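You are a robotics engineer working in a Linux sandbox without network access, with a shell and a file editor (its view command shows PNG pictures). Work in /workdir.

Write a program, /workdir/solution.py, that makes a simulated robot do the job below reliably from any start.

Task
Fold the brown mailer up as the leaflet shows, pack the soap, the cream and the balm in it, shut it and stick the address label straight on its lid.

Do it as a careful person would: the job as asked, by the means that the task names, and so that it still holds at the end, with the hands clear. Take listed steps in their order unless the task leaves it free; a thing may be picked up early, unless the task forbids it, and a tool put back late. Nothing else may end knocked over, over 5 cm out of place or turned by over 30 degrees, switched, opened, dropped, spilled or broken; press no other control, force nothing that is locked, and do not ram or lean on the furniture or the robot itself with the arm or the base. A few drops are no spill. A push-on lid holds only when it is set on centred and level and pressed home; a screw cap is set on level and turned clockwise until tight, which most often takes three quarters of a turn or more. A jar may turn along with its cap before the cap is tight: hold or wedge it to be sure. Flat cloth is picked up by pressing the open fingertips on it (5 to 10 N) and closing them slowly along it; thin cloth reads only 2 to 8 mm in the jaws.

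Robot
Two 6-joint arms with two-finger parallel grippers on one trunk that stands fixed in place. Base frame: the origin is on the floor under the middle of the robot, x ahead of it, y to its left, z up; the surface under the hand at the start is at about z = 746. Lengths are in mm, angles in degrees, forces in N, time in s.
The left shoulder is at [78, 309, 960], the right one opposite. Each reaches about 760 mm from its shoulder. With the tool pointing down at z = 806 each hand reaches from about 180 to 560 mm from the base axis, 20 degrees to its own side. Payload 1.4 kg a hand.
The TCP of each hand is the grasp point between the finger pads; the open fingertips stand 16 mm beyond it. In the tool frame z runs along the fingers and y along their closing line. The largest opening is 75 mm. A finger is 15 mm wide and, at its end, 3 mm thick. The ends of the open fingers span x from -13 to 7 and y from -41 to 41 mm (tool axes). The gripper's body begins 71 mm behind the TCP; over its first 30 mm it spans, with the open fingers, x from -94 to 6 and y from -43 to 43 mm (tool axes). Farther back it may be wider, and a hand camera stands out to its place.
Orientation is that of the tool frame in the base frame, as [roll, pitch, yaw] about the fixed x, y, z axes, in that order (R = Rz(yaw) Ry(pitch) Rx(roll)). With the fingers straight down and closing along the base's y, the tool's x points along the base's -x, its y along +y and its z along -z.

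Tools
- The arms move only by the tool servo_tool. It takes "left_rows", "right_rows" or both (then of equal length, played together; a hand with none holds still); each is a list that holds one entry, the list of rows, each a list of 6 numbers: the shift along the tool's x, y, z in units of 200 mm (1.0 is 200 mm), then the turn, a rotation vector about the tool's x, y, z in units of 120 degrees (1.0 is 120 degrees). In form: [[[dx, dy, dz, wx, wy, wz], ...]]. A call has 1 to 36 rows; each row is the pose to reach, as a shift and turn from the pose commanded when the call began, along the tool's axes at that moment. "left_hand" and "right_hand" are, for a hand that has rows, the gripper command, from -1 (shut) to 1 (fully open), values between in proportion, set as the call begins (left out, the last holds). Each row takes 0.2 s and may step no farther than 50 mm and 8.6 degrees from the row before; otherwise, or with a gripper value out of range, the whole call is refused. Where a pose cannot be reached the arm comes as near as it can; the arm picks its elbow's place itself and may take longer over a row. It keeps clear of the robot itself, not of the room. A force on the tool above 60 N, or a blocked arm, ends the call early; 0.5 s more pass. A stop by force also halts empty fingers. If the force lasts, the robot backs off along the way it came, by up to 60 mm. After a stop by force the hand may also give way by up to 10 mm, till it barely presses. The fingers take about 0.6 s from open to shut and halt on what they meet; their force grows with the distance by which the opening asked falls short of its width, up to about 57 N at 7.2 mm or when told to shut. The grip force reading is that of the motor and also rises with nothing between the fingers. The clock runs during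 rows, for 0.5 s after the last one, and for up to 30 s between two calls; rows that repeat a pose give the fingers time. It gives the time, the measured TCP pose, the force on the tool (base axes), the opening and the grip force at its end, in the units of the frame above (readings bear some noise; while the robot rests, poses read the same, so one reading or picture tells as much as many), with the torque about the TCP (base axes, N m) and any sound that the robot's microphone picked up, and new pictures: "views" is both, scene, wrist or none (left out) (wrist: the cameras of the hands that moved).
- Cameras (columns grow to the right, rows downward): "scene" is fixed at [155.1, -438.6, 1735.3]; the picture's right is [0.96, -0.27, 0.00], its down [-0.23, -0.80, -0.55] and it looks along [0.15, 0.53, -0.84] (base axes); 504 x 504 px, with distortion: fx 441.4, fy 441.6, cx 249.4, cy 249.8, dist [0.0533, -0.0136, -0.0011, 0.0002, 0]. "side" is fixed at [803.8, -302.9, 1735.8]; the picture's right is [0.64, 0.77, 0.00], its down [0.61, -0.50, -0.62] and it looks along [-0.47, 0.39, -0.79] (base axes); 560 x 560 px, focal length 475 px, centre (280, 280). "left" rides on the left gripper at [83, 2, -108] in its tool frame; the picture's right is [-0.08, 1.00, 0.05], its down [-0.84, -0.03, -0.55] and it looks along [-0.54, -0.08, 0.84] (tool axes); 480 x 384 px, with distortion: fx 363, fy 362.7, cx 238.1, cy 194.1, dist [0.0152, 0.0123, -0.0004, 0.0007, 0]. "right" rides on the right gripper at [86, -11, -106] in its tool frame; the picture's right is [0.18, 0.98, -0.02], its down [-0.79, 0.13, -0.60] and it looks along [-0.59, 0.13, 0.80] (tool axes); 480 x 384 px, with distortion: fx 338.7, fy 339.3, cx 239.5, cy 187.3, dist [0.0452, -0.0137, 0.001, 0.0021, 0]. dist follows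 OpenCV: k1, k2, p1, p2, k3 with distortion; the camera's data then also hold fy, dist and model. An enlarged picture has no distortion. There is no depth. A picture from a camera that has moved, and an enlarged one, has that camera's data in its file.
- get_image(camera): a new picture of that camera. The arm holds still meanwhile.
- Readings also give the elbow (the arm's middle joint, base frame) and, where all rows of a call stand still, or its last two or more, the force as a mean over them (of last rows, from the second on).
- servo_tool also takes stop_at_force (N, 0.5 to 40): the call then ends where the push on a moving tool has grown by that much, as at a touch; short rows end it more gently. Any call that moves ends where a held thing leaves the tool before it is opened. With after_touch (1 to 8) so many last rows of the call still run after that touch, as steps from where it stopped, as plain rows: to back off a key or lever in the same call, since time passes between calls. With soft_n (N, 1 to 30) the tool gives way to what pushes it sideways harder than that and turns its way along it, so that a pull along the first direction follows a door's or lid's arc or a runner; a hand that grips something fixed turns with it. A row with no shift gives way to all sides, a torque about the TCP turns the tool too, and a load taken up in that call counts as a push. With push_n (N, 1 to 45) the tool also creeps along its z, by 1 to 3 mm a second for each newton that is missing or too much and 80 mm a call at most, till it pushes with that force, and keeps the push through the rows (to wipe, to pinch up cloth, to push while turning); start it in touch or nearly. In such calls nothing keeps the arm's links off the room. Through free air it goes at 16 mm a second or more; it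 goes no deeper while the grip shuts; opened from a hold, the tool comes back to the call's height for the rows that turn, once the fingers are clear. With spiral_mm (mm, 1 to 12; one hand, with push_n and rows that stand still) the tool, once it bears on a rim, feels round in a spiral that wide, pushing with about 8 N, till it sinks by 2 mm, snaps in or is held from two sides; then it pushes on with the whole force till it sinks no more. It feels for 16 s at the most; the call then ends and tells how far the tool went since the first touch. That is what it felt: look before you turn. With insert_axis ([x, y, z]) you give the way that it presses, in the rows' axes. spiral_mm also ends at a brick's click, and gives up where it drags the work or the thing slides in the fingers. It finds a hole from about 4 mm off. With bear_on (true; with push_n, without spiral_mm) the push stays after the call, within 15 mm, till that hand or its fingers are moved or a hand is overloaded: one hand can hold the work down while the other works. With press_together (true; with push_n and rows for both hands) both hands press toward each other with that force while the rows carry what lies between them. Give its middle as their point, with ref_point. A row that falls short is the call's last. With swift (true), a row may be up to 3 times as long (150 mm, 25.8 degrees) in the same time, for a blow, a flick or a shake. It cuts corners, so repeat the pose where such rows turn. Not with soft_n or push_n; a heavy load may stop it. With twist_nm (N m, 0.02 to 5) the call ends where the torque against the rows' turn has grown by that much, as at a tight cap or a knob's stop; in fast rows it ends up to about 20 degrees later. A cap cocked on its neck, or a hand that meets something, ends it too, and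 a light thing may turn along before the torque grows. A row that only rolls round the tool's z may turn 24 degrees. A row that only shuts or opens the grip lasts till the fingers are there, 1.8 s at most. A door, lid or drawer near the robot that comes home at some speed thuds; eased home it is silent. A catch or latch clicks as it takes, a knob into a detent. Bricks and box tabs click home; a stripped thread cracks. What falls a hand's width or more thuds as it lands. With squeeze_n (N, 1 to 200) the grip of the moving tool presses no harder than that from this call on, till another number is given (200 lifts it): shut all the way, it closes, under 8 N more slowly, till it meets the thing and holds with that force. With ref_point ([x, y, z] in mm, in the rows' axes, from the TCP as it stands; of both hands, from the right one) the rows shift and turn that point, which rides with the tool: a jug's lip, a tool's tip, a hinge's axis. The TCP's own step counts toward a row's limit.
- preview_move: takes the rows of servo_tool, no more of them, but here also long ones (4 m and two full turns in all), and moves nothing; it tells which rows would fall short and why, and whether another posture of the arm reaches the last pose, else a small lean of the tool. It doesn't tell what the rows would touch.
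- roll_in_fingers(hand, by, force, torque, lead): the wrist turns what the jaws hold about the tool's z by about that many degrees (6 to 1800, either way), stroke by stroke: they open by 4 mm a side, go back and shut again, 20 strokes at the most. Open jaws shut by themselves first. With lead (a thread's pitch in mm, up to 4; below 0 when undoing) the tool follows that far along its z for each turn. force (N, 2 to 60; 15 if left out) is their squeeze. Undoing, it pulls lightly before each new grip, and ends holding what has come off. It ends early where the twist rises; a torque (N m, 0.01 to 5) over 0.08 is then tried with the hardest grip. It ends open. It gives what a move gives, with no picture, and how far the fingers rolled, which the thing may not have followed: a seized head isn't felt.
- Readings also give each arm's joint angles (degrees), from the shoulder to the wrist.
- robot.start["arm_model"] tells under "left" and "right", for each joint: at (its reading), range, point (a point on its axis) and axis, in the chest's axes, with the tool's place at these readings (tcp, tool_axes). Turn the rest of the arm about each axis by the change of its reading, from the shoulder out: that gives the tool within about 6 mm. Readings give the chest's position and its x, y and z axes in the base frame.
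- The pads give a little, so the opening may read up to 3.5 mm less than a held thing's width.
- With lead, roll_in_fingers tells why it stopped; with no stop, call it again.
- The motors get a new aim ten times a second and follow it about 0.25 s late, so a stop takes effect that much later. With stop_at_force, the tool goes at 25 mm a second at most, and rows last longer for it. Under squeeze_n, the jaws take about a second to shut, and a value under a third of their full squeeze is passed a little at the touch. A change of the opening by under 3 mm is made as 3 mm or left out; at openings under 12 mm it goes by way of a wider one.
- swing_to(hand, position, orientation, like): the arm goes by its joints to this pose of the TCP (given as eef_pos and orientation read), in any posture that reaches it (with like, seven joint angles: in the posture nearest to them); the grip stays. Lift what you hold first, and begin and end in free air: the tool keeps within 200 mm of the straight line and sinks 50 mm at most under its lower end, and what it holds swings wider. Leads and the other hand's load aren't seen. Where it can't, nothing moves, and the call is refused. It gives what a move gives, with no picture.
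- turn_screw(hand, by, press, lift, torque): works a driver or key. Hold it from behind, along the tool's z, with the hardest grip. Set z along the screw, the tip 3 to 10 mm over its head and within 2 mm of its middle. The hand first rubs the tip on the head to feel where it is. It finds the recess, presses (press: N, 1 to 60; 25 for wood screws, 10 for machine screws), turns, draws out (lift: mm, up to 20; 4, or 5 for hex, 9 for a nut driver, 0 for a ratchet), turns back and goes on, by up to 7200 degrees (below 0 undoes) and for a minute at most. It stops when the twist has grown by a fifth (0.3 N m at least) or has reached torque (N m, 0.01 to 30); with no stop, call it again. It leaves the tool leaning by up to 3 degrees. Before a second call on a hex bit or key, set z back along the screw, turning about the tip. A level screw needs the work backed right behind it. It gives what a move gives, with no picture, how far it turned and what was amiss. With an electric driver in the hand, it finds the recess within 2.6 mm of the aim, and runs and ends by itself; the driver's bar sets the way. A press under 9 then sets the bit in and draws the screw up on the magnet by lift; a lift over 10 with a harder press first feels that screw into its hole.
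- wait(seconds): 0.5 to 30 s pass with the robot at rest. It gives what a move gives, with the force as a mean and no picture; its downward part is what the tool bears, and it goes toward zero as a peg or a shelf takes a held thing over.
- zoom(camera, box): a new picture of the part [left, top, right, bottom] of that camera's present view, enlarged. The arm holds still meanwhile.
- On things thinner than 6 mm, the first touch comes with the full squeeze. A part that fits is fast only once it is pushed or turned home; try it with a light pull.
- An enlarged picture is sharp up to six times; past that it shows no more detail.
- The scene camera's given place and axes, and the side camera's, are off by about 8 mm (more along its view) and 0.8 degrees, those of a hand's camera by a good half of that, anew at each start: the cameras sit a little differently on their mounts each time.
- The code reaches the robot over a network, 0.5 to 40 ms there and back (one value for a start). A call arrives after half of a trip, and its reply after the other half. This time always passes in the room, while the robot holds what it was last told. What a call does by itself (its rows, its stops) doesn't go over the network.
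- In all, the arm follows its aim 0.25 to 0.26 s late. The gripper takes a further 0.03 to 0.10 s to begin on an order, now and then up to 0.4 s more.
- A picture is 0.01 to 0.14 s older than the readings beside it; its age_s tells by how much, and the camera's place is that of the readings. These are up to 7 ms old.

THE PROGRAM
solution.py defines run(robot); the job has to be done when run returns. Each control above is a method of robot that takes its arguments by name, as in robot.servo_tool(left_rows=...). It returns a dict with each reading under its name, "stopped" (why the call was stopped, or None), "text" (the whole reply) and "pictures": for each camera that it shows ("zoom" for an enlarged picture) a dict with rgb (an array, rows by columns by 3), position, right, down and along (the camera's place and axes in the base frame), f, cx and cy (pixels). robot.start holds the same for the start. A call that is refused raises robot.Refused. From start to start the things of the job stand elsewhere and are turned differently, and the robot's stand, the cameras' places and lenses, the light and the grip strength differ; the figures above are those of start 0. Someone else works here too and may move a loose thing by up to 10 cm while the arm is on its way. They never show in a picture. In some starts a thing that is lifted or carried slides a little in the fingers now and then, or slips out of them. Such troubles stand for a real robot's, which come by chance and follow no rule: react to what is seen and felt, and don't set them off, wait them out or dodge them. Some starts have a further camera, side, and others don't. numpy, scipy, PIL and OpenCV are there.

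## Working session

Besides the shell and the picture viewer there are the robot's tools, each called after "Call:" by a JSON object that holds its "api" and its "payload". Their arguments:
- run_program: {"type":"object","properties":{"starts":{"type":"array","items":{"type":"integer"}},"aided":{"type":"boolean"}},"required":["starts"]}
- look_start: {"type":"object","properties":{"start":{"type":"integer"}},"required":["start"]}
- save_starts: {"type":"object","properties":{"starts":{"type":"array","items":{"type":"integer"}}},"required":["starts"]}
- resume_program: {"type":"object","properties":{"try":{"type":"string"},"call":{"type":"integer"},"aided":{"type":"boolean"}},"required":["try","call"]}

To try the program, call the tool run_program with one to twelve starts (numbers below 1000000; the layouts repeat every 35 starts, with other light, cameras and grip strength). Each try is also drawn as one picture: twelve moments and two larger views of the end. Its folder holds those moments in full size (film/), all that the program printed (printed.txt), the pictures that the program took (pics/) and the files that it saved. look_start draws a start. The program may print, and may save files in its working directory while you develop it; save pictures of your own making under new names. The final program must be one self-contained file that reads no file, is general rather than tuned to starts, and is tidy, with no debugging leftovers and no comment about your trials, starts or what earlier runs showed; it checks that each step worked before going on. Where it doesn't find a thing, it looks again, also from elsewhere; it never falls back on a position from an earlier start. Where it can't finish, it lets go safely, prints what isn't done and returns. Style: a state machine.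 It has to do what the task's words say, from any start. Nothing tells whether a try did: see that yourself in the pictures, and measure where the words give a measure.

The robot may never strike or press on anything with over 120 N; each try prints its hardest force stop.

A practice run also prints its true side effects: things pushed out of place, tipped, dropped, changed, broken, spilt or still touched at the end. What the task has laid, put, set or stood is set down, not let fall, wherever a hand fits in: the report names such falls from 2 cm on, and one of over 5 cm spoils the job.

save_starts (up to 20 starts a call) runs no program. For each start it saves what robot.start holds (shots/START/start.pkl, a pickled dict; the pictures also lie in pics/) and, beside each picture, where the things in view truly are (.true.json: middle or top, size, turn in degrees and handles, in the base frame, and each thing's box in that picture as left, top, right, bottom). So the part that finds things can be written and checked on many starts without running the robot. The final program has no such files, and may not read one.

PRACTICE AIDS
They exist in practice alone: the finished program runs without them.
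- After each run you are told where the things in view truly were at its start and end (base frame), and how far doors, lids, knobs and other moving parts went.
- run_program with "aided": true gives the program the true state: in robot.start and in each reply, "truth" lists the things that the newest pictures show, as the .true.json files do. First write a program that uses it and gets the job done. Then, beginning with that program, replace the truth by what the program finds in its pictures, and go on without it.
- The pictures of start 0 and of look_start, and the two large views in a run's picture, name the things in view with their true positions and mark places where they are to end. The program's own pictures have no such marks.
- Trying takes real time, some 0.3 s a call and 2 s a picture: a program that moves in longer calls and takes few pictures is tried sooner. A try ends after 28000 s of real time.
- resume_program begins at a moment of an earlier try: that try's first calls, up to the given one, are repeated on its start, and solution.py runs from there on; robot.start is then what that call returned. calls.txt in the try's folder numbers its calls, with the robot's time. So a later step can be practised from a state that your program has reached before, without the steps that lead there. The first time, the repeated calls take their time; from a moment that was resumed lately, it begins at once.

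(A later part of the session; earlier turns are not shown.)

View /workdir/view/a.png

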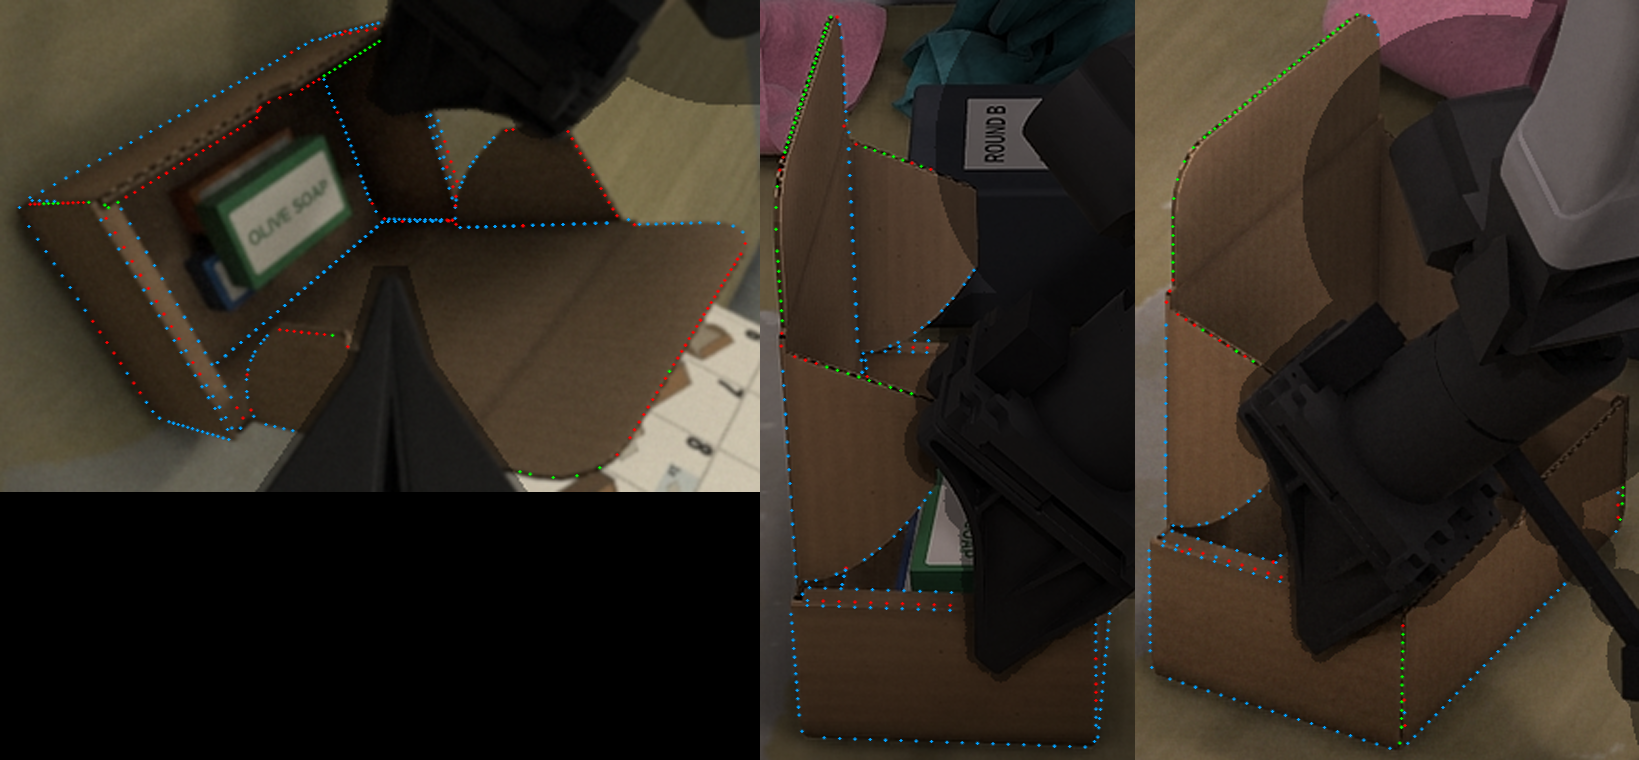

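```bash
cd /workdir && export OMP_NUM_THREADS=1 OPENBLAS_NUM_THREADS=1; python3 - <<'E'
import sys; sys.path.insert(0,'tools')
from ed import *
sub('b_fit','''        self.rises = np.array(list(crests(np.concatenate([light, -light]), 0.05, 0.18)))
        self.steps = np.array(list(crests(np.hypot(light, 1.3 * red), 0.025, 0.08)))
''','''        self.steps = np.array(list(crests(np.hypot(light, 1.3 * red), 0.025, 0.08)))
        self.rises = np.maximum(list(crests(np.concatenate([light, -light]), 0.04, 0.15)), np.tile(0.75 * self.steps, (2, 1, 1)))
''')
sub('b_fit','np.where(half > 0, 0.6 * np.minimum(a, b) + 0.4 * np.maximum(a, b),','np.where(half > 0, 0.4 * np.minimum(a, b) + 0.6 * np.maximum(a, b),')
sub('b_fit','''        return (gain * weight).sum(1)''','''        return (gain * weight) @ np.eye(len(NAMES))[MARK_PANEL]''')
sub('b_fit','''"""Agreement with the picture for each set of folds. An''','''"""Each panel's agreement with the picture for each set of folds. An''')
sub('b_fit','''        score = sum(s.rate_shapes(p, shapes, poses) for s, p in zip(self.sightings, places))
''','''        score = sum(s.rate_shapes(p, shapes, poses) for s, p in zip(self.sightings, places))
        score = score[:, i] + np.maximum(np.delete(score, i, 1), -3).sum(1)
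''')
sub('b_fit','(tries < 135)]','(tries < (125 if i else 45))]')
sub('b_fit','''        for _ in range(3):
            for i in unsure:''','''        for round_ in range(3):
            for i in unsure:''')
sub('b_fit','''            unsure = [i for i, name in enumerate(NAMES) if name in amiss and self.doubts[i] > 2]
            if not unsure:
                break
            self.doubts[unsure] = 45
''','''            amiss = np.isin(NAMES, list(amiss - {None})) & (self.doubts > 2)
            self.doubts[amiss] = 45
            vague = (np.array([self.margins.get(n, 99) for n in NAMES]) < 12) & (round_ == 0 or amiss.any())
            unsure = np.flatnonzero(amiss | vague & (self.doubts > 10))
            if not len(unsure):
                break
''')
s=open('tools/vis.py').read()
s=s.replace("""    return d
""","""    if a['right inner']>60: d['front']=d['back']=1.5
    if k['extra'][3][0]=='ear': d['%s %s ear'%k['extra'][3][1:]]=45
    return d
""")
open('tools/vis.py','w').write(s)
s=open('tools/vis2.py').read()
s=s.replace("            if not diff: continue","            if not diff or len(diff)>2: continue")
open('tools/vis2.py','w').write(s)
E
rm /tmp/ref_*; (for o in "" -s; do python3 tools/vis2.py 072_start105 $o; done > /tmp/a1 2>&1 &  (for o in "" -s; do python3 tools/vis2.py 072_start117 $o; python3 tools/vis2.py 072_start133 $o; done) > /tmp/a2 2>&1; wait); cat /tmp/a1 /tmp/a2
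```

```text
6 noise ear left back [-0.1  0.  -0. ] 0.91 Rtop 5>11/1(2)
9 prev flap left [-0.1  0.3 -0. ] 0.85 Ltop 21>24/34(26)
10 noise roll left [ 0.1  0.1 -0.1] 0.84 Ltop 45>43/35(36)
52 cases 3 bad; time 1.6259714219230763 2.452236012
6 noise ear left back [0.  0.2 0. ] 0.94 Rtop 5>11/1(4)
10 noise roll left [ 0.1  0.3 -0.1] 0.84 Ltop 45>46/35(32)
21 next face [-0.5  0.5 -0. ] 0.70 lid -1>-46/-1(2) tuck -1>-17/0(3) Lwing 48>58/6(3)
52 cases 3 bad; time 1.1228505116346155 2.962008455000003
2 next align [-0.2  0.1  0.1] 0.96 Ltop 17>5/0(2)
23 cases 1 bad; time 1.8284487579565214 2.436800110000007
7 prev tip [ 0.  -0.2  0.1] 0.89 Ltop 0>42/17(0)
14 noise flap left [-0.  -0.2 -0.1] 0.89 RbackE -35>-34/-27(9)
24 cases 2 bad; time 1.9051160540833314 4.528901356999995
0 noise align [0.1 0.  0. ] 1.00 Louter 2>8/0(24) Ltop 14>-17/0(13) Rtop -8>-6/0(13)
1 noise align [-0.1  0.4 -0. ] 0.99 Ltop -3>-10/0(19)
2 noise align [-0.2  0.2  0. ] 0.99 Ltop -1>-10/0(26)
3 prev tip [ 0.1 -0.2 -0. ] 0.93 Ltop 0>2/17(3)
9 noise flap left [0.1 0.4 0. ] 0.94 Lwing 10>10/1(4)
10 noise flap left [ 0.7  1.1 -0.2] 0.90 Ltop 31>42/34(18) Rtop 1>7/1(10)
23 cases 6 bad; time 1.3558048306956523 2.618642296000001
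6 noise align [-0.1 -0.1 -0. ] 0.96 Rtop 10>9/1(5)
14 noise flap left [-0.   0.2 -0.1] 0.88 RbackE -35>-35/-27(4)
24 cases 2 bad; time 1.3792902490416667 3.3596240180000017
```

```bash
cd /workdir
cat src/h_walls.py src/i_sides.py
```

```text
from g_sight import *  # DEV


# ---------------------------------------------------------------- front and back walls, ears

OVERBEND, SET_AT = 140.0, 150.0


def turned_for_folding(x, y):
    """The farther left the blank lies, the more it is turned and moved off for the left hand to get under its lid."""
    return placed(np.clip(392 + 0.33 * y, x, x + 40), y, np.clip(13 + 0.13 * y, 4, 24))


class WallFolder(Looker):
    """Card springs back by about two fifths, so each crease is held far beyond square until it sets."""

    def flap_rim(self, side, u, outer=0.0, roll=0.0):
        angles = {side + " outer": outer, side + " top": roll / 2, side + " inner": roll / 2}
        return self.rim(side + " inner", (u, SIGN[side] * INNER_END), SIGN[side] * 90, angles)

    def pry(self, hand):
        """Get a fingertip under the side flap: bear on its edge and carry that up until the crease gives, then slide in."""
        arm, way, opening = self.arms[hand], SIGN[hand], 50
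        rim, spot = self.flap_rim(hand, -2), vec(0, way * opening / 2, TIP[2])
        inward = -rim[:3, 1]

        def at(out, up, tilt):
            return fork(rim, way, opening, tilt, 0, out, up + 1.9 * math.sin(math.radians(tilt)))

        def astray():
            return apply(arm.pose, spot) - apply(arm.goal, spot)

        def table():
            self.rig.press(hand, -3 * EZ, 2)
            return astray()[2] + 0.3

        for _ in range(3 * (self.face(hand + " inner", (0, way * INNER_END, 0))[0][2] < 9)):
            self.go(hand, at(7, 22, 12), opening, [at(7, 0, 12)], 40)
            z = table()
            self.rig.play({hand: [at(out, z, 12) for out in (7, 5, 3, 1, -0.5, -0.5, -0.5)]}, None,
                          {hand: [push * inward - 1.5 * EZ for push in (0, 0.8, 1.5, 1.8, 2.7, 2.7, 3)]})
            rolls = (0, 2, 5, 9, 14, 20, 27, 34, 41, 48, 52)
            arc = [self.flap_rim(hand, -2, min(roll / 2, 3), roll) for roll in rolls]
            self.rig.play({hand: [shifted(at(-0.5, z, 12), (r - rim)[:3, 3]) for r in arc]}, None,
                          {hand: [r[:3, :3] @ vec(0, -min(3.5 + a / 3, 7.5), min(0.3 + a / 16, 2)) for r, a in zip(arc, rolls)]})
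            st(self, "rubbed", hand, spot)  # TRACE
            if astray() @ arc[-1][:3, 1] > -10:
                self.rig.call("wait", seconds=2)
                st(self, "rubbed", hand, spot)  # TRACE
                self.rig.line(hand, [at(12, 75, 20)])
                break
        self.go(hand, at(9, 25, 45), opening, [at(7, 0, 45)], 50)
        z = table()
        st(self, "set", hand, spot)  # TRACE
        self.rig.play({hand: [at(out, z, 45) for out in (7, 5, 2, -1, -4, -7)]}, None,
                      {hand: [0 * inward, inward, 2 * inward - 0.3 * EZ]})
        st(self, "wedged", hand, spot)  # TRACE

    def tip_up(self):
        """Take the left flap and swing the blank up round its front crease, so that the lid leaves the table."""
        hand, roll = "left", 40
        turned = turned_for_folding(*self.place[:2, 3])

        def grasp(lean, angle=0.0, share=0.0, opening=THICK):
            tipping = blend(self.place, turned, share) @ folded({"bottom": angle})["bottom"] @ inv(self.place)
            return tipping @ fork(self.flap_rim(hand, 28, 0, roll), 1, opening, 90, lean, depth=24)

        lean, swing = self.choose(
            hand, [(abs(b - 20) / 100 - a / 15, (b, a)) for b in range(0, 46, 5) for a in (55, 60, 65)],
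            [(lambda b, a, k=k: grasp(b, k * a), {}, THICK) for k in (0, 0.5, 1)]
            + [(lambda b, a: grasp(b, 22, 1), {}, THICK)], False, ["left inner"])
        self.hold("right", -2, [-45], 24)
        self.pry(hand)
        self.rig.line(hand, [fork(self.flap_rim(hand, -2), 1, 50, 48, 0, -18, 9),
                             shifted(grasp(lean, opening=50), -9 * EZ)], 40)
        st(self, "under", hand)  # TRACE
        self.rig.play({hand: [shifted(grasp(lean, opening=w), -k * EZ)
                              for w, k in ((34, 9), (18, 9), (3, 8), (3, 4), (3, 0))]}, {hand: 0})
        st(self, "gripped", hand)  # TRACE
        if self.arms[hand].opening < 1:
            raise Failure("the side flap did not come off the table")
        self.hold("right", -88, [-45], 18, [{}, {"bottom": swing}])
        self.rig.line(hand, [grasp(lean, a) for a in np.arange(5, swing + 1, 5)], 60)
        st(self, "swung", hand)  # TRACE
        self.rig.call("wait", seconds=6)
        self.rig.line(hand, [grasp(lean, a) for a in np.arange(swing - 5, 24, -5)], 60)
        self.angles.update(bottom=22, front=0)
        self.release("right")
        self.rig.line(hand, [grasp(lean, 22, k) for k in (0, 0.33, 0.67, 1)], 50)
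        self.place = turned
        self.hold("right", -88, [-45], 14)
        self.rig.grip(hand, 30)
        self.rig.line(hand, [backed(self.arms[hand].goal, 65)])
        st(self, "released", hand)  # TRACE

    def behind(self, panel, point, changes, off=0.0):
        """A stop on the outer face of a panel, in the shape that the mailer has after these changes."""
        angles = self.shape(changes)
        place, normal = self.face(panel, (*point, -off), angles)
        return Stop(place, -normal, angles)

    def raise_back(self):
        """Prop the lid on the left fingers, press the bottom down and swing the back wall upright."""
        if "right" not in self.holds:
            self.hold("right", -88, [-45], 14, [{"bottom": 22, "front": 0}])
            self.angles.update(bottom=22, front=0)
            self.look("left", "lid", "left wing")
        stops = [self.behind("lid", (138, v), {"left wing": w}, off) for v, w, off in ((150, 0, 16), (114, 10, 16), (78, 40, 4))]
        stops += [self.behind("lid", (150, 78), {"bottom": 0, "back": a, "left wing": w})
                  for a, w in ((44, 40), (62, 20), (80, 0), (98, 0))]
        outside, under, *poses = self.plan("left", stops, mate=False)
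        self.go("left", outside, 0, [under, shifted(poses[0], -6 * EZ), poses[0]])
        self.hold("right", -15, [25], 26, [{"bottom": 0, "front": 27, "back": a} for a in (90, 100)])
        self.angles.update(bottom=0, front=27, back=50)
        self.shove("left", poses[1:], [-2.5 * s.normal for s in stops[3:]], 35)
        st(self, "raised", "left")  # TRACE
        self.rig.call("wait", seconds=6)
        self.rig.line("left", poses[-2:0:-1], 80)
        self.release("right")
        st(self, "let go", "left")  # TRACE

    def crease(self, hand, panel, point, shapes, force, seconds, rest):
        """Push on a panel's outer face so that the mailer goes through these shapes, and ease back to one of them."""
        stops = [self.behind(panel, point, a, 10 * (i == 0)) for i, a in enumerate(shapes)]
        poses = self.plan(hand, stops)
        self.go(hand, poses[0], 0)
        self.shove(hand, poses, [-force * s.normal * min(1, i / 3) for i, s in enumerate(stops)], 35)
        st(self, panel, hand)  # TRACE
        self.rig.call("wait", seconds=seconds)
        self.rig.line(hand, poses[rest:-1][::-1], 45)
        st(self, panel, hand)  # TRACE

    def square_back(self, hand):
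        """Nearly upright, the back wall has its ear under the side flap's way and its lid behind it."""
        self.crease(hand, "lid", (175, SIGN[hand] * 70), [{"back": self.angles["back"]}, {"back": 87}], 2.5, 0.5, 0)
        self.angles["back"] = 85

    def bear_down(self, hand, wall, spot=TIP):
        """Press a wall on over while its ears give way, and keep it there until its crease has set."""
        arm, force = self.arms[hand], 10.0
        push = unit(self.panel(wall, {wall: OVERBEND})[:3, 2] - 2.2 * EZ)
        for _ in range(10):
            self.rig.press(hand, force * push, 4)
            u, _, z = apply(inv(self.place) @ arm.pose, spot)
            along = DEPTH + (u if wall == "front" else -u)
            angle = 180 - math.degrees(math.atan2(z - 5, along))
            st(self, f"{wall} {force:.0f} N {angle:.0f}", hand)  # TRACE
            force = np.clip(force + np.clip(1.5 * (SET_AT - angle), -7, 5), 4, 30)
        self.rig.press(hand, 3 * push, 3)
        self.angles.update({wall: 88, f"left {wall} ear": -14, f"right {wall} ear": -14})

    def hold_flap(self):
        if self.holds.get("right") != "flap":
            self.hold("right", 0, [-188], 36, [{"back": a} for a in range(70, 145, 8)], 72)

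    def set_back(self):
        now = self.angles["back"]
        steps = np.linspace(now, 118, 1 + math.ceil((118 - now) / 25))
        stops = [self.behind("lid", (144, 72), {"back": a}, 9 * (a == now)) for a in steps]
        stops += [self.behind("back", point, {"back": a}) for point, a in (((126, 55), 124), ((110, 38), 129), ((110, 38), OVERBEND))]
        stops[-1].lean = 15
        poses = self.plan("left", stops)
        pushes = [-s.normal * 4 * min(1, (s.angles["back"] - now) / 90) for s in stops]
        for i in (-3, -2):
            pushes[i] += 2 * unit(stops[-2].point - stops[-4].point)
        self.go("left", poses[0], 0)
        self.shove("left", poses, pushes, 35)
        st(self, "back", "left")  # TRACE
        self.bear_down("left", "back")
        self.rig.line("left", poses[max(0, np.searchsorted(steps, 82) - 1):-1][::-1], 80)
        st(self, "back", "left")  # TRACE

    def set_front(self):
        """Carry the front wall's edge up on an open finger, then push it on over with the fingertip."""
        hand, opening = "left", 26
        crease = self.rim("bottom", (-DEPTH, 26), 180)
        steps = [self.angles["front"] - 8] + [a for a in range(40, 146, 15) if a > self.angles["front"] + 5]

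        def at(way, tilt, lean, angle, out=0.0):
            edge = 62.6 * vec(math.cos(math.radians(angle)), math.sin(math.radians(angle))) + (0, MID)
            slope = math.radians(max(angle, 90 - tilt))
            tip = edge - 11 * vec(math.cos(slope), math.sin(slope))
            return fork(crease, way, opening, tilt, lean, tip[0] + MID + out, max(tip[1], 5))

        pick = self.choose(
            hand, [(abs(t - 20) / 40 + abs(b) / 100, (w, t, b)) for w in (1, -1) for t in (8, 14, 20) for b in (-20, 0, 20)],
            [(lambda w, t, b, a=a: at(w, t, b, a, 6), self.shape({"front": 0}), opening) for a in (steps[0], 90, 145)])
        first = at(*pick, steps[0], 6)
        self.go(hand, shifted(first, 40 * EZ), opening, [first])
        poses = [at(*pick, a) for a in steps]
        self.shove(hand, poses, [max(0, a - 25) / 24 * self.panel("front", {"front": a})[:3, 2] for a in steps], 11)
        st(self, "front", hand)  # TRACE
        self.bear_down(hand, "front", vec(0, pick[0] * opening / 2, TIP[2]))
        self.rig.line(hand, [at(*pick, a) for a in (130, 110, 90, 70)] + [shifted(at(*pick, 70), 30 * EZ)], 80)
        st(self, "front", hand)  # TRACE

    def fold_ear(self, side, wall):
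        """The push is low on the ear, so that it hardly tips the wall that carries it."""
        ear, end = f"{side} {wall} ear", 157
        now, upright = self.angles.get(ear, 0.0), self.angles[wall]
        steps = np.linspace(now, end, 1 + math.ceil((end - now) / 24))
        sunk = min(upright, 76) if ear == "left back ear" else upright
        shapes = [{ear: a, wall: np.interp(a, (90, end), (upright, sunk))} for a in steps]
        point = (70 if wall == "back" else -68, SIGN[side] * 139)
        self.crease(side, ear, point, shapes, 2.0, 8, max(0, np.searchsorted(steps, 86) - 1))
        self.angles.update({ear: 93, wall: sunk})
from h_walls import *  # DEV


# ---------------------------------------------------------------- the double side walls

def on_flap(outer, roll, along):
    """How far out from the side crease, and how high, a point on the inner wall's outer face is."""
    return (polar(TOP_AT - WIDTH, outer) + polar(INNER_AT - TOP_AT, outer + roll / 2) + polar(along, outer + roll)
            + polar(MID, outer + roll - 90) + (0, MID))


class SideFolder(WallFolder):

    def take_front(self, hand, shapes=()):
        """Grip the front wall from above. That squares it, and the box then goes with this hand."""
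        if self.holds.get(hand) == "front":
            return
        self.release(hand)
        s, opening = SIGN[hand], 44
        upright = self.shape({"front": 90})

        def at(way, lean, v):
            return fork(self.rim("front", (-DEPTH - HEIGHT, s * v), 180, upright), way, THICK, 90, lean, depth=28)

        options = [(w, b, v) for w in (1, -1) for b in range(-40, 41, 10) for v in (24, 40, 56)]
        centres, radii, _ = body_spheres(self.arms[hand], [at(*o) for o in options], 0)
        across = (radii - s * apply(inv(self.place), centres)[..., 1]).max(1)
        pose = at(*self.choose(hand, list(zip(across / 80, options)),
                               [(at, {**upright, **a}, opening) for a in shapes or [{}]], False, ["front"]))
        self.go(hand, shifted(pose, 45 * EZ), opening, [pose])
        self.rig.grip(hand, 0)
        st(self, "took", hand)  # TRACE
        self.holds[hand] = "front"
        if not 1 < self.arms[hand].opening < 5:
            raise Failure("the front wall is not in the fingers")
        self.rig.press(hand, -12 * EZ)
        slip = gap(self.place, self.arms[hand].pose)[:3] - gap(self.place, pose)[:3]
        self.angles, self.grasp = upright, shifted(inv(self.place) @ pose, slip * EY)
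        self.follow(hand)

    def take_side(self, hand):
        """Grip a finished side wall from above, near its front end."""
        if self.holds.get(hand) == "side":
            return
        s = SIGN[hand]
        crease = self.rim("bottom", (-12, s * WIDTH), s * 90)

        def at(lean):
            return fork(crease, s, 9.7, 0, -s * lean, MID, 42)

        pose = at(*self.choose(hand, [(abs(b - 48) / 50, (b,)) for b in range(20, 57, 4)], [(at, self.angles, 36)],
                               skip=[n for n in PANELS if n.startswith(hand) and "wing" not in n]))
        self.go(hand, shifted(pose, 36 * EZ), 36, [pose])
        self.rig.grip(hand, 0)
        st(self, "took", hand)  # TRACE
        self.holds[hand] = "side"
        if not 6 < self.arms[hand].opening < 12:
            raise Failure("the side wall is not in the fingers")
        self.grasp = inv(self.place) @ pose
        self.rig.press(hand, -6 * EZ)

    def follow(self, hand):
        """The box stands where the hand that grips it has got to."""
        pose = self.arms[hand].pose
        turn = placed(0, 0, heading_of(pose @ inv(self.grasp)))
        self.place = shifted(turn, (pose[:3, 3] - apply(turn, self.grasp[:3, 3])) * vec(1, 1, 0))

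    def carry(self, hand, place):
        """Slide the held box to another place."""
        self.shove(hand, [place @ self.grasp] * 2, [np.zeros(3), -8 * EZ], 50)
        self.follow(hand)

    def heel(self, hand, rise):
        """Roll the held box so that its flap on the far side from this hand leaves the table."""
        foot = EAR_END if self.angles[hand + " back ear"] < 45 else WIDTH
        pose = self.place @ hinge(SIGN[hand] * foot * EY, -SIGN[hand] * EX, math.degrees(rise / (foot + INNER_END))) @ self.grasp
        self.shove(hand, [pose, pose], [np.zeros(3), -12 * EZ * (rise == 0)], 40)
        if rise == 0:
            self.follow(hand)

    def raise_flap(self, hand):
        """Carry the side flap up by its edge until the outer wall stands and the inner wall leans in."""
        s, opening = SIGN[hand], 30
        crease = self.rim("bottom", (-2, s * WIDTH), s * 90)
        length = INNER_END - INNER_AT

        def at(lean, outer, roll):
            tilt = np.interp(outer, (10, 90), (40, 25))
            tip = on_flap(outer, roll, length) - polar(15, max(outer + roll, 90 - tilt))
            return fork(crease, s, opening, tilt, -s * lean * min(1, outer / 60), tip[0], max(tip[1], 4))

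        steps = ((10, 8), (25, 12), (45, 16), (65, 22), (82, 32), (92, 50), (94, 75))
        lean, = self.choose(hand, [(b / 200, (b,)) for b in range(0, 41, 5)],
                            [(lambda b, k=k: at(b, *k), self.angles, opening) for k in steps[2::2]])
        self.go(hand, fork(crease, s, 50, 40, 0, 180, 75), 50)
        edge = on_flap(self.angles[hand + " outer"], self.angles[hand + " top"] + self.angles[hand + " inner"], length)
        self.heel(other(hand), max(72 - edge[1], 1))
        st(self, "heeled", other(hand))  # TRACE
        self.rig.line(hand, [fork(crease, s, 50, 40, 0, *tip) for tip in ((150, 56), (108, 38))], 50)
        self.heel(other(hand), 0)
        crease = self.rim("bottom", (-2, s * WIDTH), s * 90)
        st(self, "under", hand)  # TRACE
        self.shove(hand, [at(lean, *k) for k in steps[1:]], [crease[:3, :3] @ vec(0, *polar(1, sum(k) + 90)) for k in steps[1:]],
                   60, opening)
        st(self, "flap up", hand)  # TRACE
        self.rig.call("wait", seconds=5)
        self.rig.line(hand, [at(lean, *k) for k in ((85, 55), (65, 40), (45, 28), (32, 22))], 80)
        st(self, "flap eased", hand)  # TRACE
        self.angles.update({hand + " outer": 36, hand + " top": 33, hand + " inner": 3})

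    def roll_flap(self, hand):
        """One finger rolls the inner wall over the ears, the other backs the outer wall; then they pinch."""
        s, wide = SIGN[hand], 62
        crease = self.rim("bottom", (28, s * WIDTH), s * 90)
        outer, roll = self.angles[hand + " outer"], self.angles[hand + " top"] + self.angles[hand + " inner"]

        def over(lean, outer, roll, tilt, off=0.0):
            tip = on_flap(outer, roll, 38) + polar(off + 1, outer + roll - 90) + polar(wide, -tilt)
            less = np.interp(outer + roll, (80, 200), (lean - 22, 0))
            return shifted(fork(crease, s, wide, tilt, s * (less - lean), *tip), -1.2 * less * self.place[:3, 0])

        def astride(lean, opening, height, tilt):
            return fork(crease, s, opening, tilt, -s * lean, MID, height)

        steep = np.clip(112 - outer - roll, 20, 50)
        steps = [(outer, roll, steep, 10), ((outer + 85) / 2, roll + 8, steep)]
        steps += [k for k in ((86, 55, 22), (92, 80, 20)) if k[1] > roll + 8] + [(92, 108, 15)]
        lean, = self.choose(hand, [(b / 50, (b,)) for b in (44, 48)],
                            [(lambda b: over(b, *steps[0]), self.angles, wide),
                             (lambda b: over(b, *steps[-1]), self.angles, wide),
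                             (lambda b: astride(b, 12, 25, 0), self.angles, 30)],
                            skip=[n for n in PANELS if n.startswith(hand) and "wing" not in n])
        self.go(hand, over(lean, *steps[0]), wide)
        self.shove(hand, [over(lean, *k) for k in steps[1:]],
                   [crease[:3, :3] @ vec(0, *polar(1 + k[1] / 40, k[0] + k[1] + 90)) for k in steps[1:]], 45)
        st(self, "over", hand)  # TRACE
        self.rig.heard, self.holds[hand] = "", "side"
        for opening, height, tilt in ((52, 38, 6), (36, 30, 2), (20, 24, 0)):
            self.shove(hand, [astride(lean, opening, height, tilt)] * 2, [-1.5 * EZ] * 2, 50, opening)
            st(self, "pinch", hand)  # TRACE
        self.angles.update({f"{hand} {part}": 90.0 for part in ("outer", "top", "inner", "front ear", "back ear")})
        palm = 66 - 79 * math.cos(math.radians(lean)) + 6.5 * math.sin(math.radians(lean))
        for force in (14, 20, 26, 26):
            self.rig.play({hand: [astride(lean, 9, palm + 4, 0)] * 5}, {hand: 0}, squeeze_n=200)
            st(self, "shut", hand); note(self.rig.heard)  # TRACE
            if self.rig.heard.count("click") > 1:
                break
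            if self.arms[hand].opening < 12:
                # The tabs stand on the bottom: with a slack grip the palm presses them into their slots.
                self.rig.grip(hand, 0, squeeze_n=9)
                self.shove(hand, [astride(lean, 9, palm, 0)] * 4, [-force * EZ] * 4, 30)
                st(self, "press", hand); note(self.rig.heard)  # TRACE
            if self.rig.heard.count("click") < 2:
                self.rig.grip(hand, 24, squeeze_n=200)
                st(self, "open", hand)  # TRACE
        else:
            self.rig.grip(hand, 0, squeeze_n=200)
        if "click" not in self.rig.heard:
            self.angles.update({f"{hand} outer": 70, f"{hand} top": 70, f"{hand} inner": 55})
            raise Failure(f"the tabs of the {hand} wall did not click home")
        self.follow(other(hand))
        self.grasp = inv(self.place) @ self.arms[hand].pose
```

```bash
cd /workdir && sed -n '/def hold(/,$p' src/f_moves.py && sed -n '/def strain/,/def lookout/p' src/f_moves.py
```

```text
    def hold(self, hand, u, spots, force, shapes=(), opening=0.0):
        """Press the mailer on the table at one of these spots across it, clear of the shapes that it is to take.

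        Open fingers keep it from turning.
        """
        outboard = abs(spots[0]) > WIDTH
        if outboard:
            self.angles.update({f"{hand} {part}": 0.0 for part in ("outer", "top", "inner")})
        turns = self.place[:3, :3] @ (STANCES if opening else LEANINGS[LEANINGS[:, 2, 2] < -0.7])
        poses = np.vstack([Stop(apply(self.place, (u, v, THICK)), EZ, self.angles).poses(turns) for v in spots])
        strain = np.max([self.strain(hand, poses, self.shape(a), opening, (), False, -force * EZ)
                         for a in shapes or [{}]], 0)
        centres, radii, _ = body_spheres(self.arms[hand], poses, opening)
        across = (radii - SIGN[hand] * apply(inv(self.place), centres)[..., 1]).max(1)
        cost = 3 * strain ** 2 + across / 60 + 2 * (1 + poses[:, 2, 2])
        pose = poses[cost.argmin()]
        note("hold", hand, lean_of(inv(self.place) @ pose), strain[cost.argmin()])  # TRACE
        if strain[cost.argmin()] >= 0.9: note(why(self, hand, pose, self.shape((shapes or [{}])[-1]), opening)); "MOCK" in globals() and draw(self, {hand: pose}, self.shape((shapes or [{}])[-1]), {hand: opening})  # TRACE
        if strain[cost.argmin()] >= 1.3:
            raise Failure(f"the {hand} hand has no room to hold the mailer")
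        raised = math.tan(math.radians(self.angles.get("bottom" if u > -DEPTH else "front", 0))) * abs(u + DEPTH)
        self.release(hand)
        self.go(hand, shifted(pose, (20 + raised) * EZ), opening, [pose], 40)
        self.holds[hand] = "flap" if outboard else "face"
        self.rig.press(hand, -force * EZ)

    def slide(self, nook, outward, places):
        """Close two fingertips in on the mailer, at this point and its opposite, and slide it through these places."""
        stages = [self.place]
        for place in places:
            a, n = stages[-1], steps_between(stages[-1], place, 7, 2.0)
            stages += [blend(a, place, (i + 1) / n) for i in range(n)]
        stages = [blend(*stages[:2], k) for k in (0, 0.15, 0.5)] + stages[1:] + stages[-1:] * 2
        paths, pushes, clear, down = {}, {}, {}, 1.7 * (nook[2] == 0)
        for hand, s in SIGN.items():
            turns = np.array([leaning(h, t, 180 - s * k) for t in (0, 8, 16, 24, 32)
                              for h in range(0, 360 if t else 1, 30) for k in (0, 30, 60, 90)])
            middle = stages[len(stages) // 2][:3, :3]

            def at(place, out=0.0):
                point = apply(place, (nook + out * (outward + 30 * EZ)) * (s, s, 1))
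                return Stop(point, EZ, self.angles).poses(place[:3, :3] @ middle.T @ turns)

            checks = [at(p) for p in stages[::4]] + [at(stages[0], 1), at(stages[-1], 1)]
            strain = np.max([self.strain(hand, poses, self.angles, 0, PANELS if i else (), False)
                             for i, poses in enumerate(checks)], 0)
            best = np.argmin(3 * strain ** 2 + 8 * turns[:, 2, 2] + turns[:, 0, 0] / 2)
            note("slide", hand, lean_of(turns[best]), strain[best])  # TRACE
            if strain[best] >= 1.3:
                raise Failure(f"the {hand} hand has no room to slide the mailer")
            path = paths[hand] = [at(p)[best] for p in stages]
            drags = [unit(b[:3, 3] - a[:3, 3] + 3 * EZ) * vec(1, 1, 0) for a, b in zip(path, path[1:])]
            pushes[hand] = np.array([down * (drag - EZ) - (0.5 if down else 2.5) * s * p[:3, :3] @ unit(outward)
                                     for drag, p in zip(drags, stages)])
            clear[hand] = [shifted(path[i], s * stages[i][:3, :3] @ outward) for i in (0, -1)]
            self.go(hand, shifted(clear[hand][0], 20 * EZ), 0, clear[hand][:1], 40)
        self.rig.play({h: clear[h][:1] + through(clear[h][0], paths[h][:1], 25) for h in HANDS}, None,
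                      {h: np.linspace(-down * EZ, pushes[h][0] + down / 4 * EZ, 5) for h in HANDS})
        count, extra = len(stages) - 1, {hand: np.zeros(3) for hand in HANDS}
        for rows in np.array_split(np.arange(count - 1), math.ceil(count / 4)) + [[count - 1]]:
            self.rig.play({h: [paths[h][i + 1] for i in rows] for h in HANDS}, None, {h: pushes[h][rows] + extra[h] for h in HANDS})
            extra = {h: np.clip(extra[h] + 0.5 * self.arms[h].lag() * vec(1, 1, 0), -3, 3) for h in HANDS}
            for h in paths: st(self, "slide %s" % extra[h], h)  # TRACE
        self.place = stages[-1]
        self.rig.play({h: [shifted(blend(paths[h][-1], clear[h][1], k), 30 * k * k * EZ) for k in (0, 0.3, 0.6, 1)] for h in HANDS})

    def lift_off(self, hand, height=25):
        self.rig.press(hand, np.zeros(3), 2)
        self.rig.line(hand, [shifted(self.arms[hand].goal, height * EZ)], 60)

    def release(self, hand):
        """End this hand's hold on the mailer, if it has one."""
        hold = self.holds.pop(hand, None)
        if hold in ("face", "flap"):
            self.lift_off(hand, 14)
        elif hold:
            self.rig.press(hand, np.zeros(3), 1)
            self.rig.grip(hand, 30, 2)
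            self.rig.line(hand, [shifted(self.arms[hand].goal, (HEIGHT + 16 - self.arms[hand].tip[2]) * EZ)])

    def shove(self, hand, poses, pushes, speed=60, grip=None):
        """Go through the poses while the fingertips exert the push that belongs to each."""
        arm = self.arms[hand]
        if DEV.get("step") and len(poses) > 2: return [(self.shove(hand, [p], [f], speed, grip), st(self, "step", hand, DEV["step"](arm))) for p, f in zip(poses, pushes)]  # TRACE
        path, forces = [arm.goal], [arm.push]
        for pose, push in zip(poses, pushes):
            leg = through(path[-1], [pose], speed)
            path += leg
            forces += list(np.linspace(forces[-1], push, len(leg) + 1)[1:])
        self.rig.play({hand: path[1:]}, None if grip is None else {hand: grip}, {hand: forces[1:]})

    def guide(self, hand, poses, pushes, speed=40, extra=np.zeros(3)):
        """Shove through the poses one by one, and add to the pushes what it takes to keep up."""
        for pose, push in zip(poses, pushes):
            self.shove(hand, [pose], [push + extra], speed)
            extra = np.clip(extra + 0.6 * self.arms[hand].lag(), -2.5, 2.5)
            st(self, "guide %s" % extra, hand)  # TRACE
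        return extra
    def strain(self, hand, poses, angles, opening=0.0, skip=(), mate=True, push=np.zeros(3)):
        """Per pose: 0 with ample room, 1 where the arm just touches something or a joint is at its end."""
        arm, poses = self.arms[hand], np.asarray(poses)
        q = arm.posture(poses)[0]
        cost = np.maximum((18 - arm.chain.margin(q)) / 14, (34 - q[:, 2]) / 22)
        cost = np.maximum(cost, (16 - plate_gap(arm, q, opening, push)) / 13)
        near = np.flatnonzero(cost < 1)
        cost[cost >= 1] += 3
        if not len(near):
            return cost
        centres, radii, _ = body_spheres(arm, poses[near], opening)
        want = np.full(len(radii), 20.0)
        spheres = hand_spheres(opening)
        want[:len(spheres)] = np.clip(0.2 * np.hypot(spheres[:, 0], spheres[:, 2] - TIP[2]), 0, 20)
        free = centres[..., 2].copy()
        low = free - radii < 250
        lying = [n for n, t in folded(angles).items() if t[2, 2] > 0.999 and t[2, 3] < 1]
        free[low] = np.minimum(free[low], card_distance(centres[low], self.place, angles, lying + list(skip)))
        for place, half in self.boxes():
            free = np.minimum(free, box_distance(centres, place, half) - 4)
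        lack = ((want - free + radii) / (want + 2.5)).max(-1)
        if mate:
            theirs = self.arms[other(hand)]
            there, their_radii, _ = body_spheres(theirs, theirs.goal, theirs.opening)
            big, bigger = radii > 3, their_radii > 3
            apart = sphere_gap(centres[:, big], radii[big], there[bigger], their_radii[bigger])
            lack = np.maximum(lack, (40 - apart) / 26)
        cost[near] = np.maximum(cost[near], lack)
        return np.maximum(cost, 0)

    def plan(self, hand, stops, liking=None, opening=0.0, spot=TIP, turns=None, mate=True):
        """One tool pose per stop, with much room and little turning from one to the next."""
        turns = self.place[:3, :3] @ (LEANINGS if turns is None else turns)
        extra = np.zeros(len(turns)) if liking is None else liking(turns)
        trail, total = [], None
        for stop in stops:
            poses = stop.poses(turns, spot)
            strain = self.strain(hand, poses, stop.angles, opening, stop.skip, mate)
            good = np.flatnonzero((strain < 1.4) & (-turns[:, 2, 2] >= math.cos(math.radians(stop.lean))))
            if not len(good):
                note("no room at", len(trail), strain.min(), self.strain(hand, poses, stop.angles, opening, stop.skip, False).min())  # TRACE
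                raise Failure(f"the {hand} hand has no room for its move")
            q = self.arms[hand].posture(poses[good])[0]
            cost, before = 2 * strain[good] ** 2 / (1.5 - strain[good]) + extra[good], None
            if trail:
                turn = turn_between(turns[good], trail[-1][0][:, :3, :3])
                step = turn / 150 + (turn / 50) ** 2 + 1e3 * (turn > 36)
                step += total + 1e3 * (np.abs(q[:, None, 5] - trail[-1][1][:, 5]) > 70)
                before = step.argmin(1)
                cost = cost + step.min(1)
            total = cost
            trail.append((poses[good], q, before, strain[good]))
        if total.min() > 1e3:
            raise Failure(f"the {hand} hand has no room for its move")
        i, path, worst = total.argmin(), [], []
        for poses, _, before, strain in trail[::-1]:
            path.append(poses[i])
            worst.append(strain[i])  # TRACE
            i = None if before is None else before[i]
        note("plan", hand, [lean_of(inv(self.place) @ p) for p in path[::-1]], np.array(worst[::-1]))  # TRACE
        return path[::-1]

    def choose(self, hand, options, stages, mate=True, skip=()):
        """The option whose poses have most room. Each stage is (pose of an option, angles, opening)."""
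        strains = np.array([self.strain(hand, [pose(*o) for _, o in options], angles, opening, skip, mate)
                            for pose, angles, opening in stages])
        worst = strains.max(0)
        best = np.argmin(worst ** 2 + 0.2 * strains.mean(0) + 5 * (worst >= 1) + [cost for cost, _ in options])
        note("choose", hand, options[best][1], strains[:, best])  # TRACE
        if worst[best] >= 0.8: k = stages[strains[:, best].argmax()]; "MOCK" in globals() and draw(self, {hand: k[0](*options[best][1])}, k[1], {hand: k[2]}); note(why(self, hand, k[0](*options[best][1]), k[1], k[2], skip))  # TRACE
        if worst[best] >= 1.3:
            raise Failure(f"the {hand} hand has no room for its move")
        return options[best][1]

    def lookout(self, hand, points, way, distance):
```

```bash
cd /workdir && export OMP_NUM_THREADS=1 OPENBLAS_NUM_THREADS=1; python3 - <<'E'
import sys; sys.path.insert(0,'tools')
from ed import *
sub('b_fit','''

CHANCE = 0.4


class Estimate''','''

class Estimate''')
sub('b_fit','''NAMES = list(PANELS)
''','''NAMES = list(PANELS)
CHANCE = 0.4
''')
sub('b_fit','''                yield 1.15 * cv2.GaussianBlur(cv2.dilate(crest, np.ones((3, 3))), (0, 0), 1.0)''',
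'''                crest = 1.15 * cv2.GaussianBlur(cv2.dilate(crest, np.ones((3, 3))), (0, 0), 1.0)
                yield CHANCE / 2 + view.free * (crest - CHANCE / 2)''')
sub('b_fit','''        self.margins = {}
''','''        self.margins, self.sound = dict.fromkeys(NAMES, np.inf), False
''')
sub('b_fit','''        return dict(zip(NAMES, map(float, self.split(self.x)[0])))
''','''        """The folds, with no panel below the table and a flat blank quite flat."""
        folds = self.split(self.x)[0].copy()
        if np.abs(mark_heights(panel_poses(folds)) - MID).max() < 5:
            folds[:] = 0
        for i in np.repeat(np.arange(len(NAMES)), 6):
            folds[i] += mark_heights(panel_poses(folds))[MARK_PANEL == i].min() < MID - 0.6
        return dict(zip(NAMES, map(float, folds)))
''')
sub('b_fit','''def unhidden(''','''def mark_heights(poses):
    return (poses[..., MARK_PANEL, 2, :] * MARKS[..., 0]).sum(-1)


def unhidden(''')
sub('b_fit','''(poses[:, MARK_PANEL, 2] * MARKS[..., 0]).sum(-1)[:, MARK_PANEL == i].min(1)''','''mark_heights(poses)[:, MARK_PANEL == i].min(1)''')
s=open('src/b_fit.py').read()
s=s[:s.index('    def share(self)')]+'''    def share(self):
        shown, due = self.agreement()
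        return shown.sum() / (due.sum() + 30)

    def merit(self):
        shown, due = self.agreement()
        return (shown - CHANCE * due).sum()

    def vague(self):
        """The folds that were sought far and wide, and that the pictures do not settle."""
        return (np.array(list(self.margins.values())) < 10) & (self.doubts > 10)

    def fit(self):
        """Fit the place, then each fold. Where a panel does not show as it should, its folds are sought afresh."""
        self.seek_place(16, 2, 6, 1)
        self.polish((3, 2))
        unsure = self.doubts > 2
        for attempt in range(3 * (self.share() > 0.33)):
            for i in np.flatnonzero(unsure):
                self.seek_fold(i)
            self.polish((3, 2, 1.5))
            shown, due = self.agreement().sum(1)
            amiss = shown < 0.55 * due - 2
            for i in range(len(NAMES) - 1, 1, -1):
                amiss[NAMES.index(PANELS[NAMES[i]].parent)] |= amiss[i]
            amiss &= self.doubts > 2
            self.doubts[amiss], self.sound = 40, not amiss.any()
            unsure = amiss | self.vague()
            if self.sound and (attempt or not unsure.any()):
                break
        return self
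'''
open('src/b_fit.py','w').write(s)
sub('b_fit','''        self.x[:3] = 0
''','''        self.x[:3] = 0
        return self
''')
s=open('src/g_sight.py').read()
s=s[:s.index('    def look(self')]+'''    def sighting(self, view, hands, doubt):
        """The view's edges, apart from where these arms are in the picture."""
        for arm in (self.arms[hand] for hand in hands):
            centres, radii, _ = body_spheres(arm, arm.pose, arm.opening)
            radii = radii + 3 + 20 * (radii > 35)
            for px, radius, depth in zip(view.project(centres, view.pose), radii, apply(inv(view.pose), centres)[:, 2]):
                if depth > radius:
                    cv2.circle(view.free, (int(px[0]), int(px[1])), int(radius * view.f[0] / depth), 0, -1)
        return Sighting(view, doubt)

    def overviews(self, points):
        return [self.sighting(self.rig.close_up(camera, points), HANDS, 1.0) for camera in self.trusted]

    def doubts(self):
        """How far (degrees) each fold may be from what is expected."""
        doubts = {n: 40 if self.shaken or abs(a - self.seen_angles[n]) > 8 else 3.5 for n, a in self.angles.items()}
        for side in self.walls:
            doubts.update({n: 1.5 for n in PANELS if n.startswith(side) and "wing" not in n}, front=1, back=1)
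        doubts["bottom"] *= self.angles["bottom"] > 1 or self.seen_angles["bottom"] > 1
        return doubts

    def seek_mailer(self):
        """Search widely for a mailer that is not where it was thought to be."""
        for hand in HANDS:
            if hand not in self.holds:
                self.park(hand)
        count = steps_between(self.seen_place, self.place, 70, 25)
        guesses = [blend(self.seen_place, self.place, (i + 0.5) / count) for i in range(count)]
        sightings = self.overviews(guesses[count // 2][:3, 3] + 420 * CORNERS * (1, 1, 0))
        self.place = max((Estimate(guess, self.angles, self.doubts(), sightings).seek_place(132, 4, 36, 3)
                          for guess in guesses), key=Estimate.merit).place
        note("sought", self.place[:2, 3], heading_of(self.place))  # TRACE

    def look(self, hand, *panels):
        """Measure the mailer's place and folds. This hand looks from more sides until it is sure of these panels."""
        sightings, best = [], None
        begin_look(self)  # TRACE
        for x, y in ((-0.5, 0.7), (-0.9, 0.1), (0.2, 0.7), (-0.2, -0.2)):
            rims = [apply(self.panel(n), np.pad(PANELS[n].outline, ((0, 0), (0, 1)))) for n in ("bottom", "front", *panels)]
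            spot = np.vstack(rims), self.place[:3, :3] @ (x, SIGN[hand] * y, 1), 330
            sightings += [self.sighting(view, [other(hand)], 2.0) for view in self.views(hand, [spot])]
            overviews = self.overviews(apply(self.place, 1.15 * np.vstack([cut_edges(a)[0] for a in (self.angles, self.seen_angles)])))
            fits = []
            for angles in (self.angles, self.seen_angles):
                fits.append(Estimate(self.place, angles, self.doubts(), sightings + overviews).fit())
                if fits[0].sound or max(abs(self.angles[n] - self.seen_angles[n]) for n in PANELS) < 12:
                    break
            best = max(fits, key=Estimate.merit)
            if best.share() < 0.55:
                note("lost", best.share())  # TRACE
                sightings, best = [], None
                self.seek_mailer()
            elif sightings and not best.vague()[np.isin(NAMES, panels)].any():
                break
        end_look(self, hand, panels, best)  # TRACE
        if best is None:
            raise Failure("the mailer cannot be made out")
        if self.grasp is not None:
            self.grasp = inv(best.place) @ self.place @ self.grasp
        self.place = self.seen_place = best.place
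        self.angles, self.seen_angles, self.shaken = best.angles, best.angles, False
'''
open('src/g_sight.py','w').write(s)
sub('e_survey','''        self.place = None
        self.angles = dict.fromkeys(PANELS, 0.0)
''','''        self.place = self.seen_place = None
        self.angles, self.seen_angles = dict.fromkeys(PANELS, 0.0), dict.fromkeys(PANELS, 0.0)
        self.walls, self.shaken, self.trusted = [], False, []
''')
sub('e_survey','''        self.place = max(found''','''        self.place = self.seen_place = max(found''')
sub('h_walls','''        self.angles.update(bottom=22, front=0)
        self.release("right")''','''        self.angles.update({"bottom": 22, "front": 0, "left top": 13})
        self.release("right")''')
sub('i_sides','''        self.follow(other(hand))
        self.grasp = inv(self.place) @ self.arms[hand].pose''','''        self.walls.append(hand)
        self.follow(other(hand))
        self.grasp = inv(self.place) @ self.arms[hand].pose''')
s=open('src/n_job.py').read()
s=s.replace('self.look(side, "back", side + " inner")','self.look(side, "back", side + " top", side + " inner")').replace('self.look(side, "back", side + " front ear", side + " outer")','self.look(side, "back", side + " back ear", side + " front ear", side + " outer")')
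open('src/n_job.py','w').write(s)
between('z_dev','def true_look','def draw','''def begin_look(job):
    DEV['first'] = DEV['calls'] + 1; DEV['guess'] = job.place; DEV['t0'] = time.process_time()
def short(n): return n.replace('left ', 'L').replace('right ', 'R').replace(' ear', 'E')
def end_look(job, hand, panels, est):
    seen = {}; t = None; p = None
    for e in DEV['log'][-60:]:
        if e['n'] >= DEV['first'] and e['reply'].get('pictures'):
            DEV['truth'] = e['reply'].get('truth'); seen.update(true_angles()); t = thing('brown mailer') or t
    if t is not None and hasattr(job, 'W'):
        p = job.W @ placed(*t['centre'][:2], t['yaw'] + 90, job.z0)
        if t['tilt'] >= 3 and job.angles['back'] < 20: seen['bottom'] = t['tilt']; seen['front'] = seen.get('front', t['tilt']) - t['tilt']; p = p @ frame(p=(DEPTH * (1 - math.cos(math.radians(t['tilt']))), 0, 0))
    DEV['log'][-1]['look2'] = dict(prior=dict(job.angles), former=dict(job.seen_angles), seen=seen, place=p, guess=job.place, first=DEV['first'], hand=hand, panels=panels, doubts=job.doubts(), state=job.state, got=est and (est.place, est.angles))
    if est is None: return
    A = est.angles; err = gap(p, est.place)[[0, 1, 5]] if p is not None else np.zeros(3)
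    note('look', gap(DEV['guess'], est.place)[[0, 1, 5]], '%d%%/%d' % (100 * est.share(), len(est.sightings)), '' if est.sound else 'UNSOUND',
         ' '.join('%s %.0f(%.0f)' % (short(n), A[n], min(est.margins[n], 99)) for n in PANELS if abs(A[n] - job.seen_angles[n]) > 5 or abs(A[n] - job.angles[n]) > 5),
         ' '.join('WRONG %s %.0f/%.0f' % (short(n), A[n], a) for n, a in seen.items() if abs(A[n] - a) > 5 + 7 * ('top' in n or 'inner' in n)), 'OFF %s' % err if np.abs(err).max() > 2.2 else '', '%.0fs' % (time.process_time() - DEV['t0']))
''')
E
cat tools/ed.py; cat tools/mock.py | cut -c1-220; cat exp/job.py; tail -3 src/z_dev.py >/dev/null; grep -n "def draw" src/z_dev.py | cut -c1-60
```

```text
def sub(f,a,b,n=1):
    f=f if '/' in f else '/workdir/src/'+f+'.py'
    s=open(f).read(); assert a in s,(f,a); open(f,'w').write(s.replace(a,b) if n==0 else s.replace(a,b,n))
def between(f,a,b,new):
    f=f if '/' in f else '/workdir/src/'+f+'.py'
    s=open(f).read(); i=s.index(a); j=s.index(b,i) if b else len(s); open(f,'w').write(s[:i]+new+s[j:])
"""dry run of solution.py with an ideal fake robot (no physics); pictures are those of the start"""
import sys,pickle,os,numpy as np
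from scipy.spatial.transform import Rotation
g={'__name__':'sol'}; exec(compile(open('/workdir/solution.py').read(),'solution.py','exec'),g)
def width():
    f=sys._getframe()
    while f:
        n=f.f_code.co_name
        if n in('take_side','roll_flap'): return 8.6
        if n=='pick': return f.f_locals.get('width',30)
        f=f.f_back
    return 2
class R:
    Refused=RuntimeError
    def __init__(s,n):
        s.start=pickle.load(open(f'/workdir/shots/{n}/start.pkl','rb')); s.r={k:v for k,v in s.start.items() if k not in('pictures','arm_model')}; s.r['pictures']={}; s.first=True
    def servo_tool(s,**k):
        job=g['DEV']['job']; n=0
        for h,a in job.arms.items():
            if s.first: s.r[h+'_grip_width']=a.opening
            if h+'_rows' in k:
                rows=np.array(k[h+'_rows'][0]); n=len(rows); assert n<=36
                rows=np.r_[np.zeros((1,6)),rows]; m=3 if k.get('swift') else 1
                assert np.linalg.norm(np.diff(rows[:,:3],axis=0),axis=1).max()*200<=50*m,'step'
                Q=Rotation.from_rotvec(rows[:,3:]*120,degrees=True); assert np.degrees((Q[:-1].inv()*Q[1:]).magnitude().max())<=8.6*m,'turn'
            T=a.chain.links(a.wanted)[0]; s.r[h+'_eef_pos']=list(T[:3,3]); s.r[h+'_orientation']=list(Rotation.from_matrix(T[:3,:3]).as_euler('xyz',degrees=True))
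            s.r[h+'_joint angles']=list(np.insert(a.wanted,2,0))
            if h+'_hand' in k: s.r[h+'_grip_width']=max(width(),37.5*(k[h+'_hand']+1))
        s.first=False; s.r['clock']+=.2*n+.55
        return dict(s.r,**({'sound':'click, click'} if k.get('squeeze_n')==200 else {}))
    def preview_move(s,**k): print('p',end='',flush=True); return dict(text='')
    def wait(s,seconds): return dict(s.r)
    def get_image(s,camera): return dict(stopped=None,pictures={camera:s.start['pictures'][camera]})
    def zoom(s,camera,box): return dict(stopped=None,pictures={'zoom':s.start['pictures'][camera]})
os.makedirs(D:='/tmp/mock/'+(sys.argv+['0'])[1],exist_ok=True); os.chdir(D)
g['MOCK']=True; g['Bench'].calibrate=lambda s,h:None
N=int(sys.argv[1]) if len(sys.argv)>1 else 0
import glob,json
T={t['name']:t for f in glob.glob(f'/workdir/shots/{N}/pics/*.true.json') for t in json.load(open(f))['things']}
P=lambda n,z,turn=0:g['placed'](*T[n]['centre'][:2],g['wrap'](T[n]['yaw']+turn),z)
def fb(s): s.place=P('brown mailer',0,90); return True
g['Bench'].find_blank=fb
g['fit_carton']=lambda v,t,n,*a:g['Block'](P(n,15),np.array(T[n]['size'])/2)
def fbd(v,cs):
    if 'order board' in T: return g['Block'](P('order board',0),np.r_[np.array(T['order board']['size'][:2])/2,2])
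    a,b=(np.array(T[n]['centre'][:2]) for n in('soap','balm')); return g['Block'](g['placed'](*(a+b)/2,np.degrees(np.arctan2(*(a-b)[::-1]))),np.array([136,75,2.]))
g['fit_board']=fbd
g['fit_label']=lambda v,t,z:g['Block'](P('address label',75,90) if z>70 else g['shifted'](g['DEV']['job'].place,(0,0,z)),g['LABEL'])
g['fit_leaflet']=lambda v,t,b:g['Block'](g['placed'](max(b+110,T['brown mailer']['centre'][0]+275,680)+100,0,0),np.array([100,300,220]))
g['run'](R(N)); print(open('notes.txt').read())
def main(robot):
    DEV['patience']=1; job=revive(Job,robot); job.run()
115:def draw(job, poses=None, angles=None, openings=None, na
```

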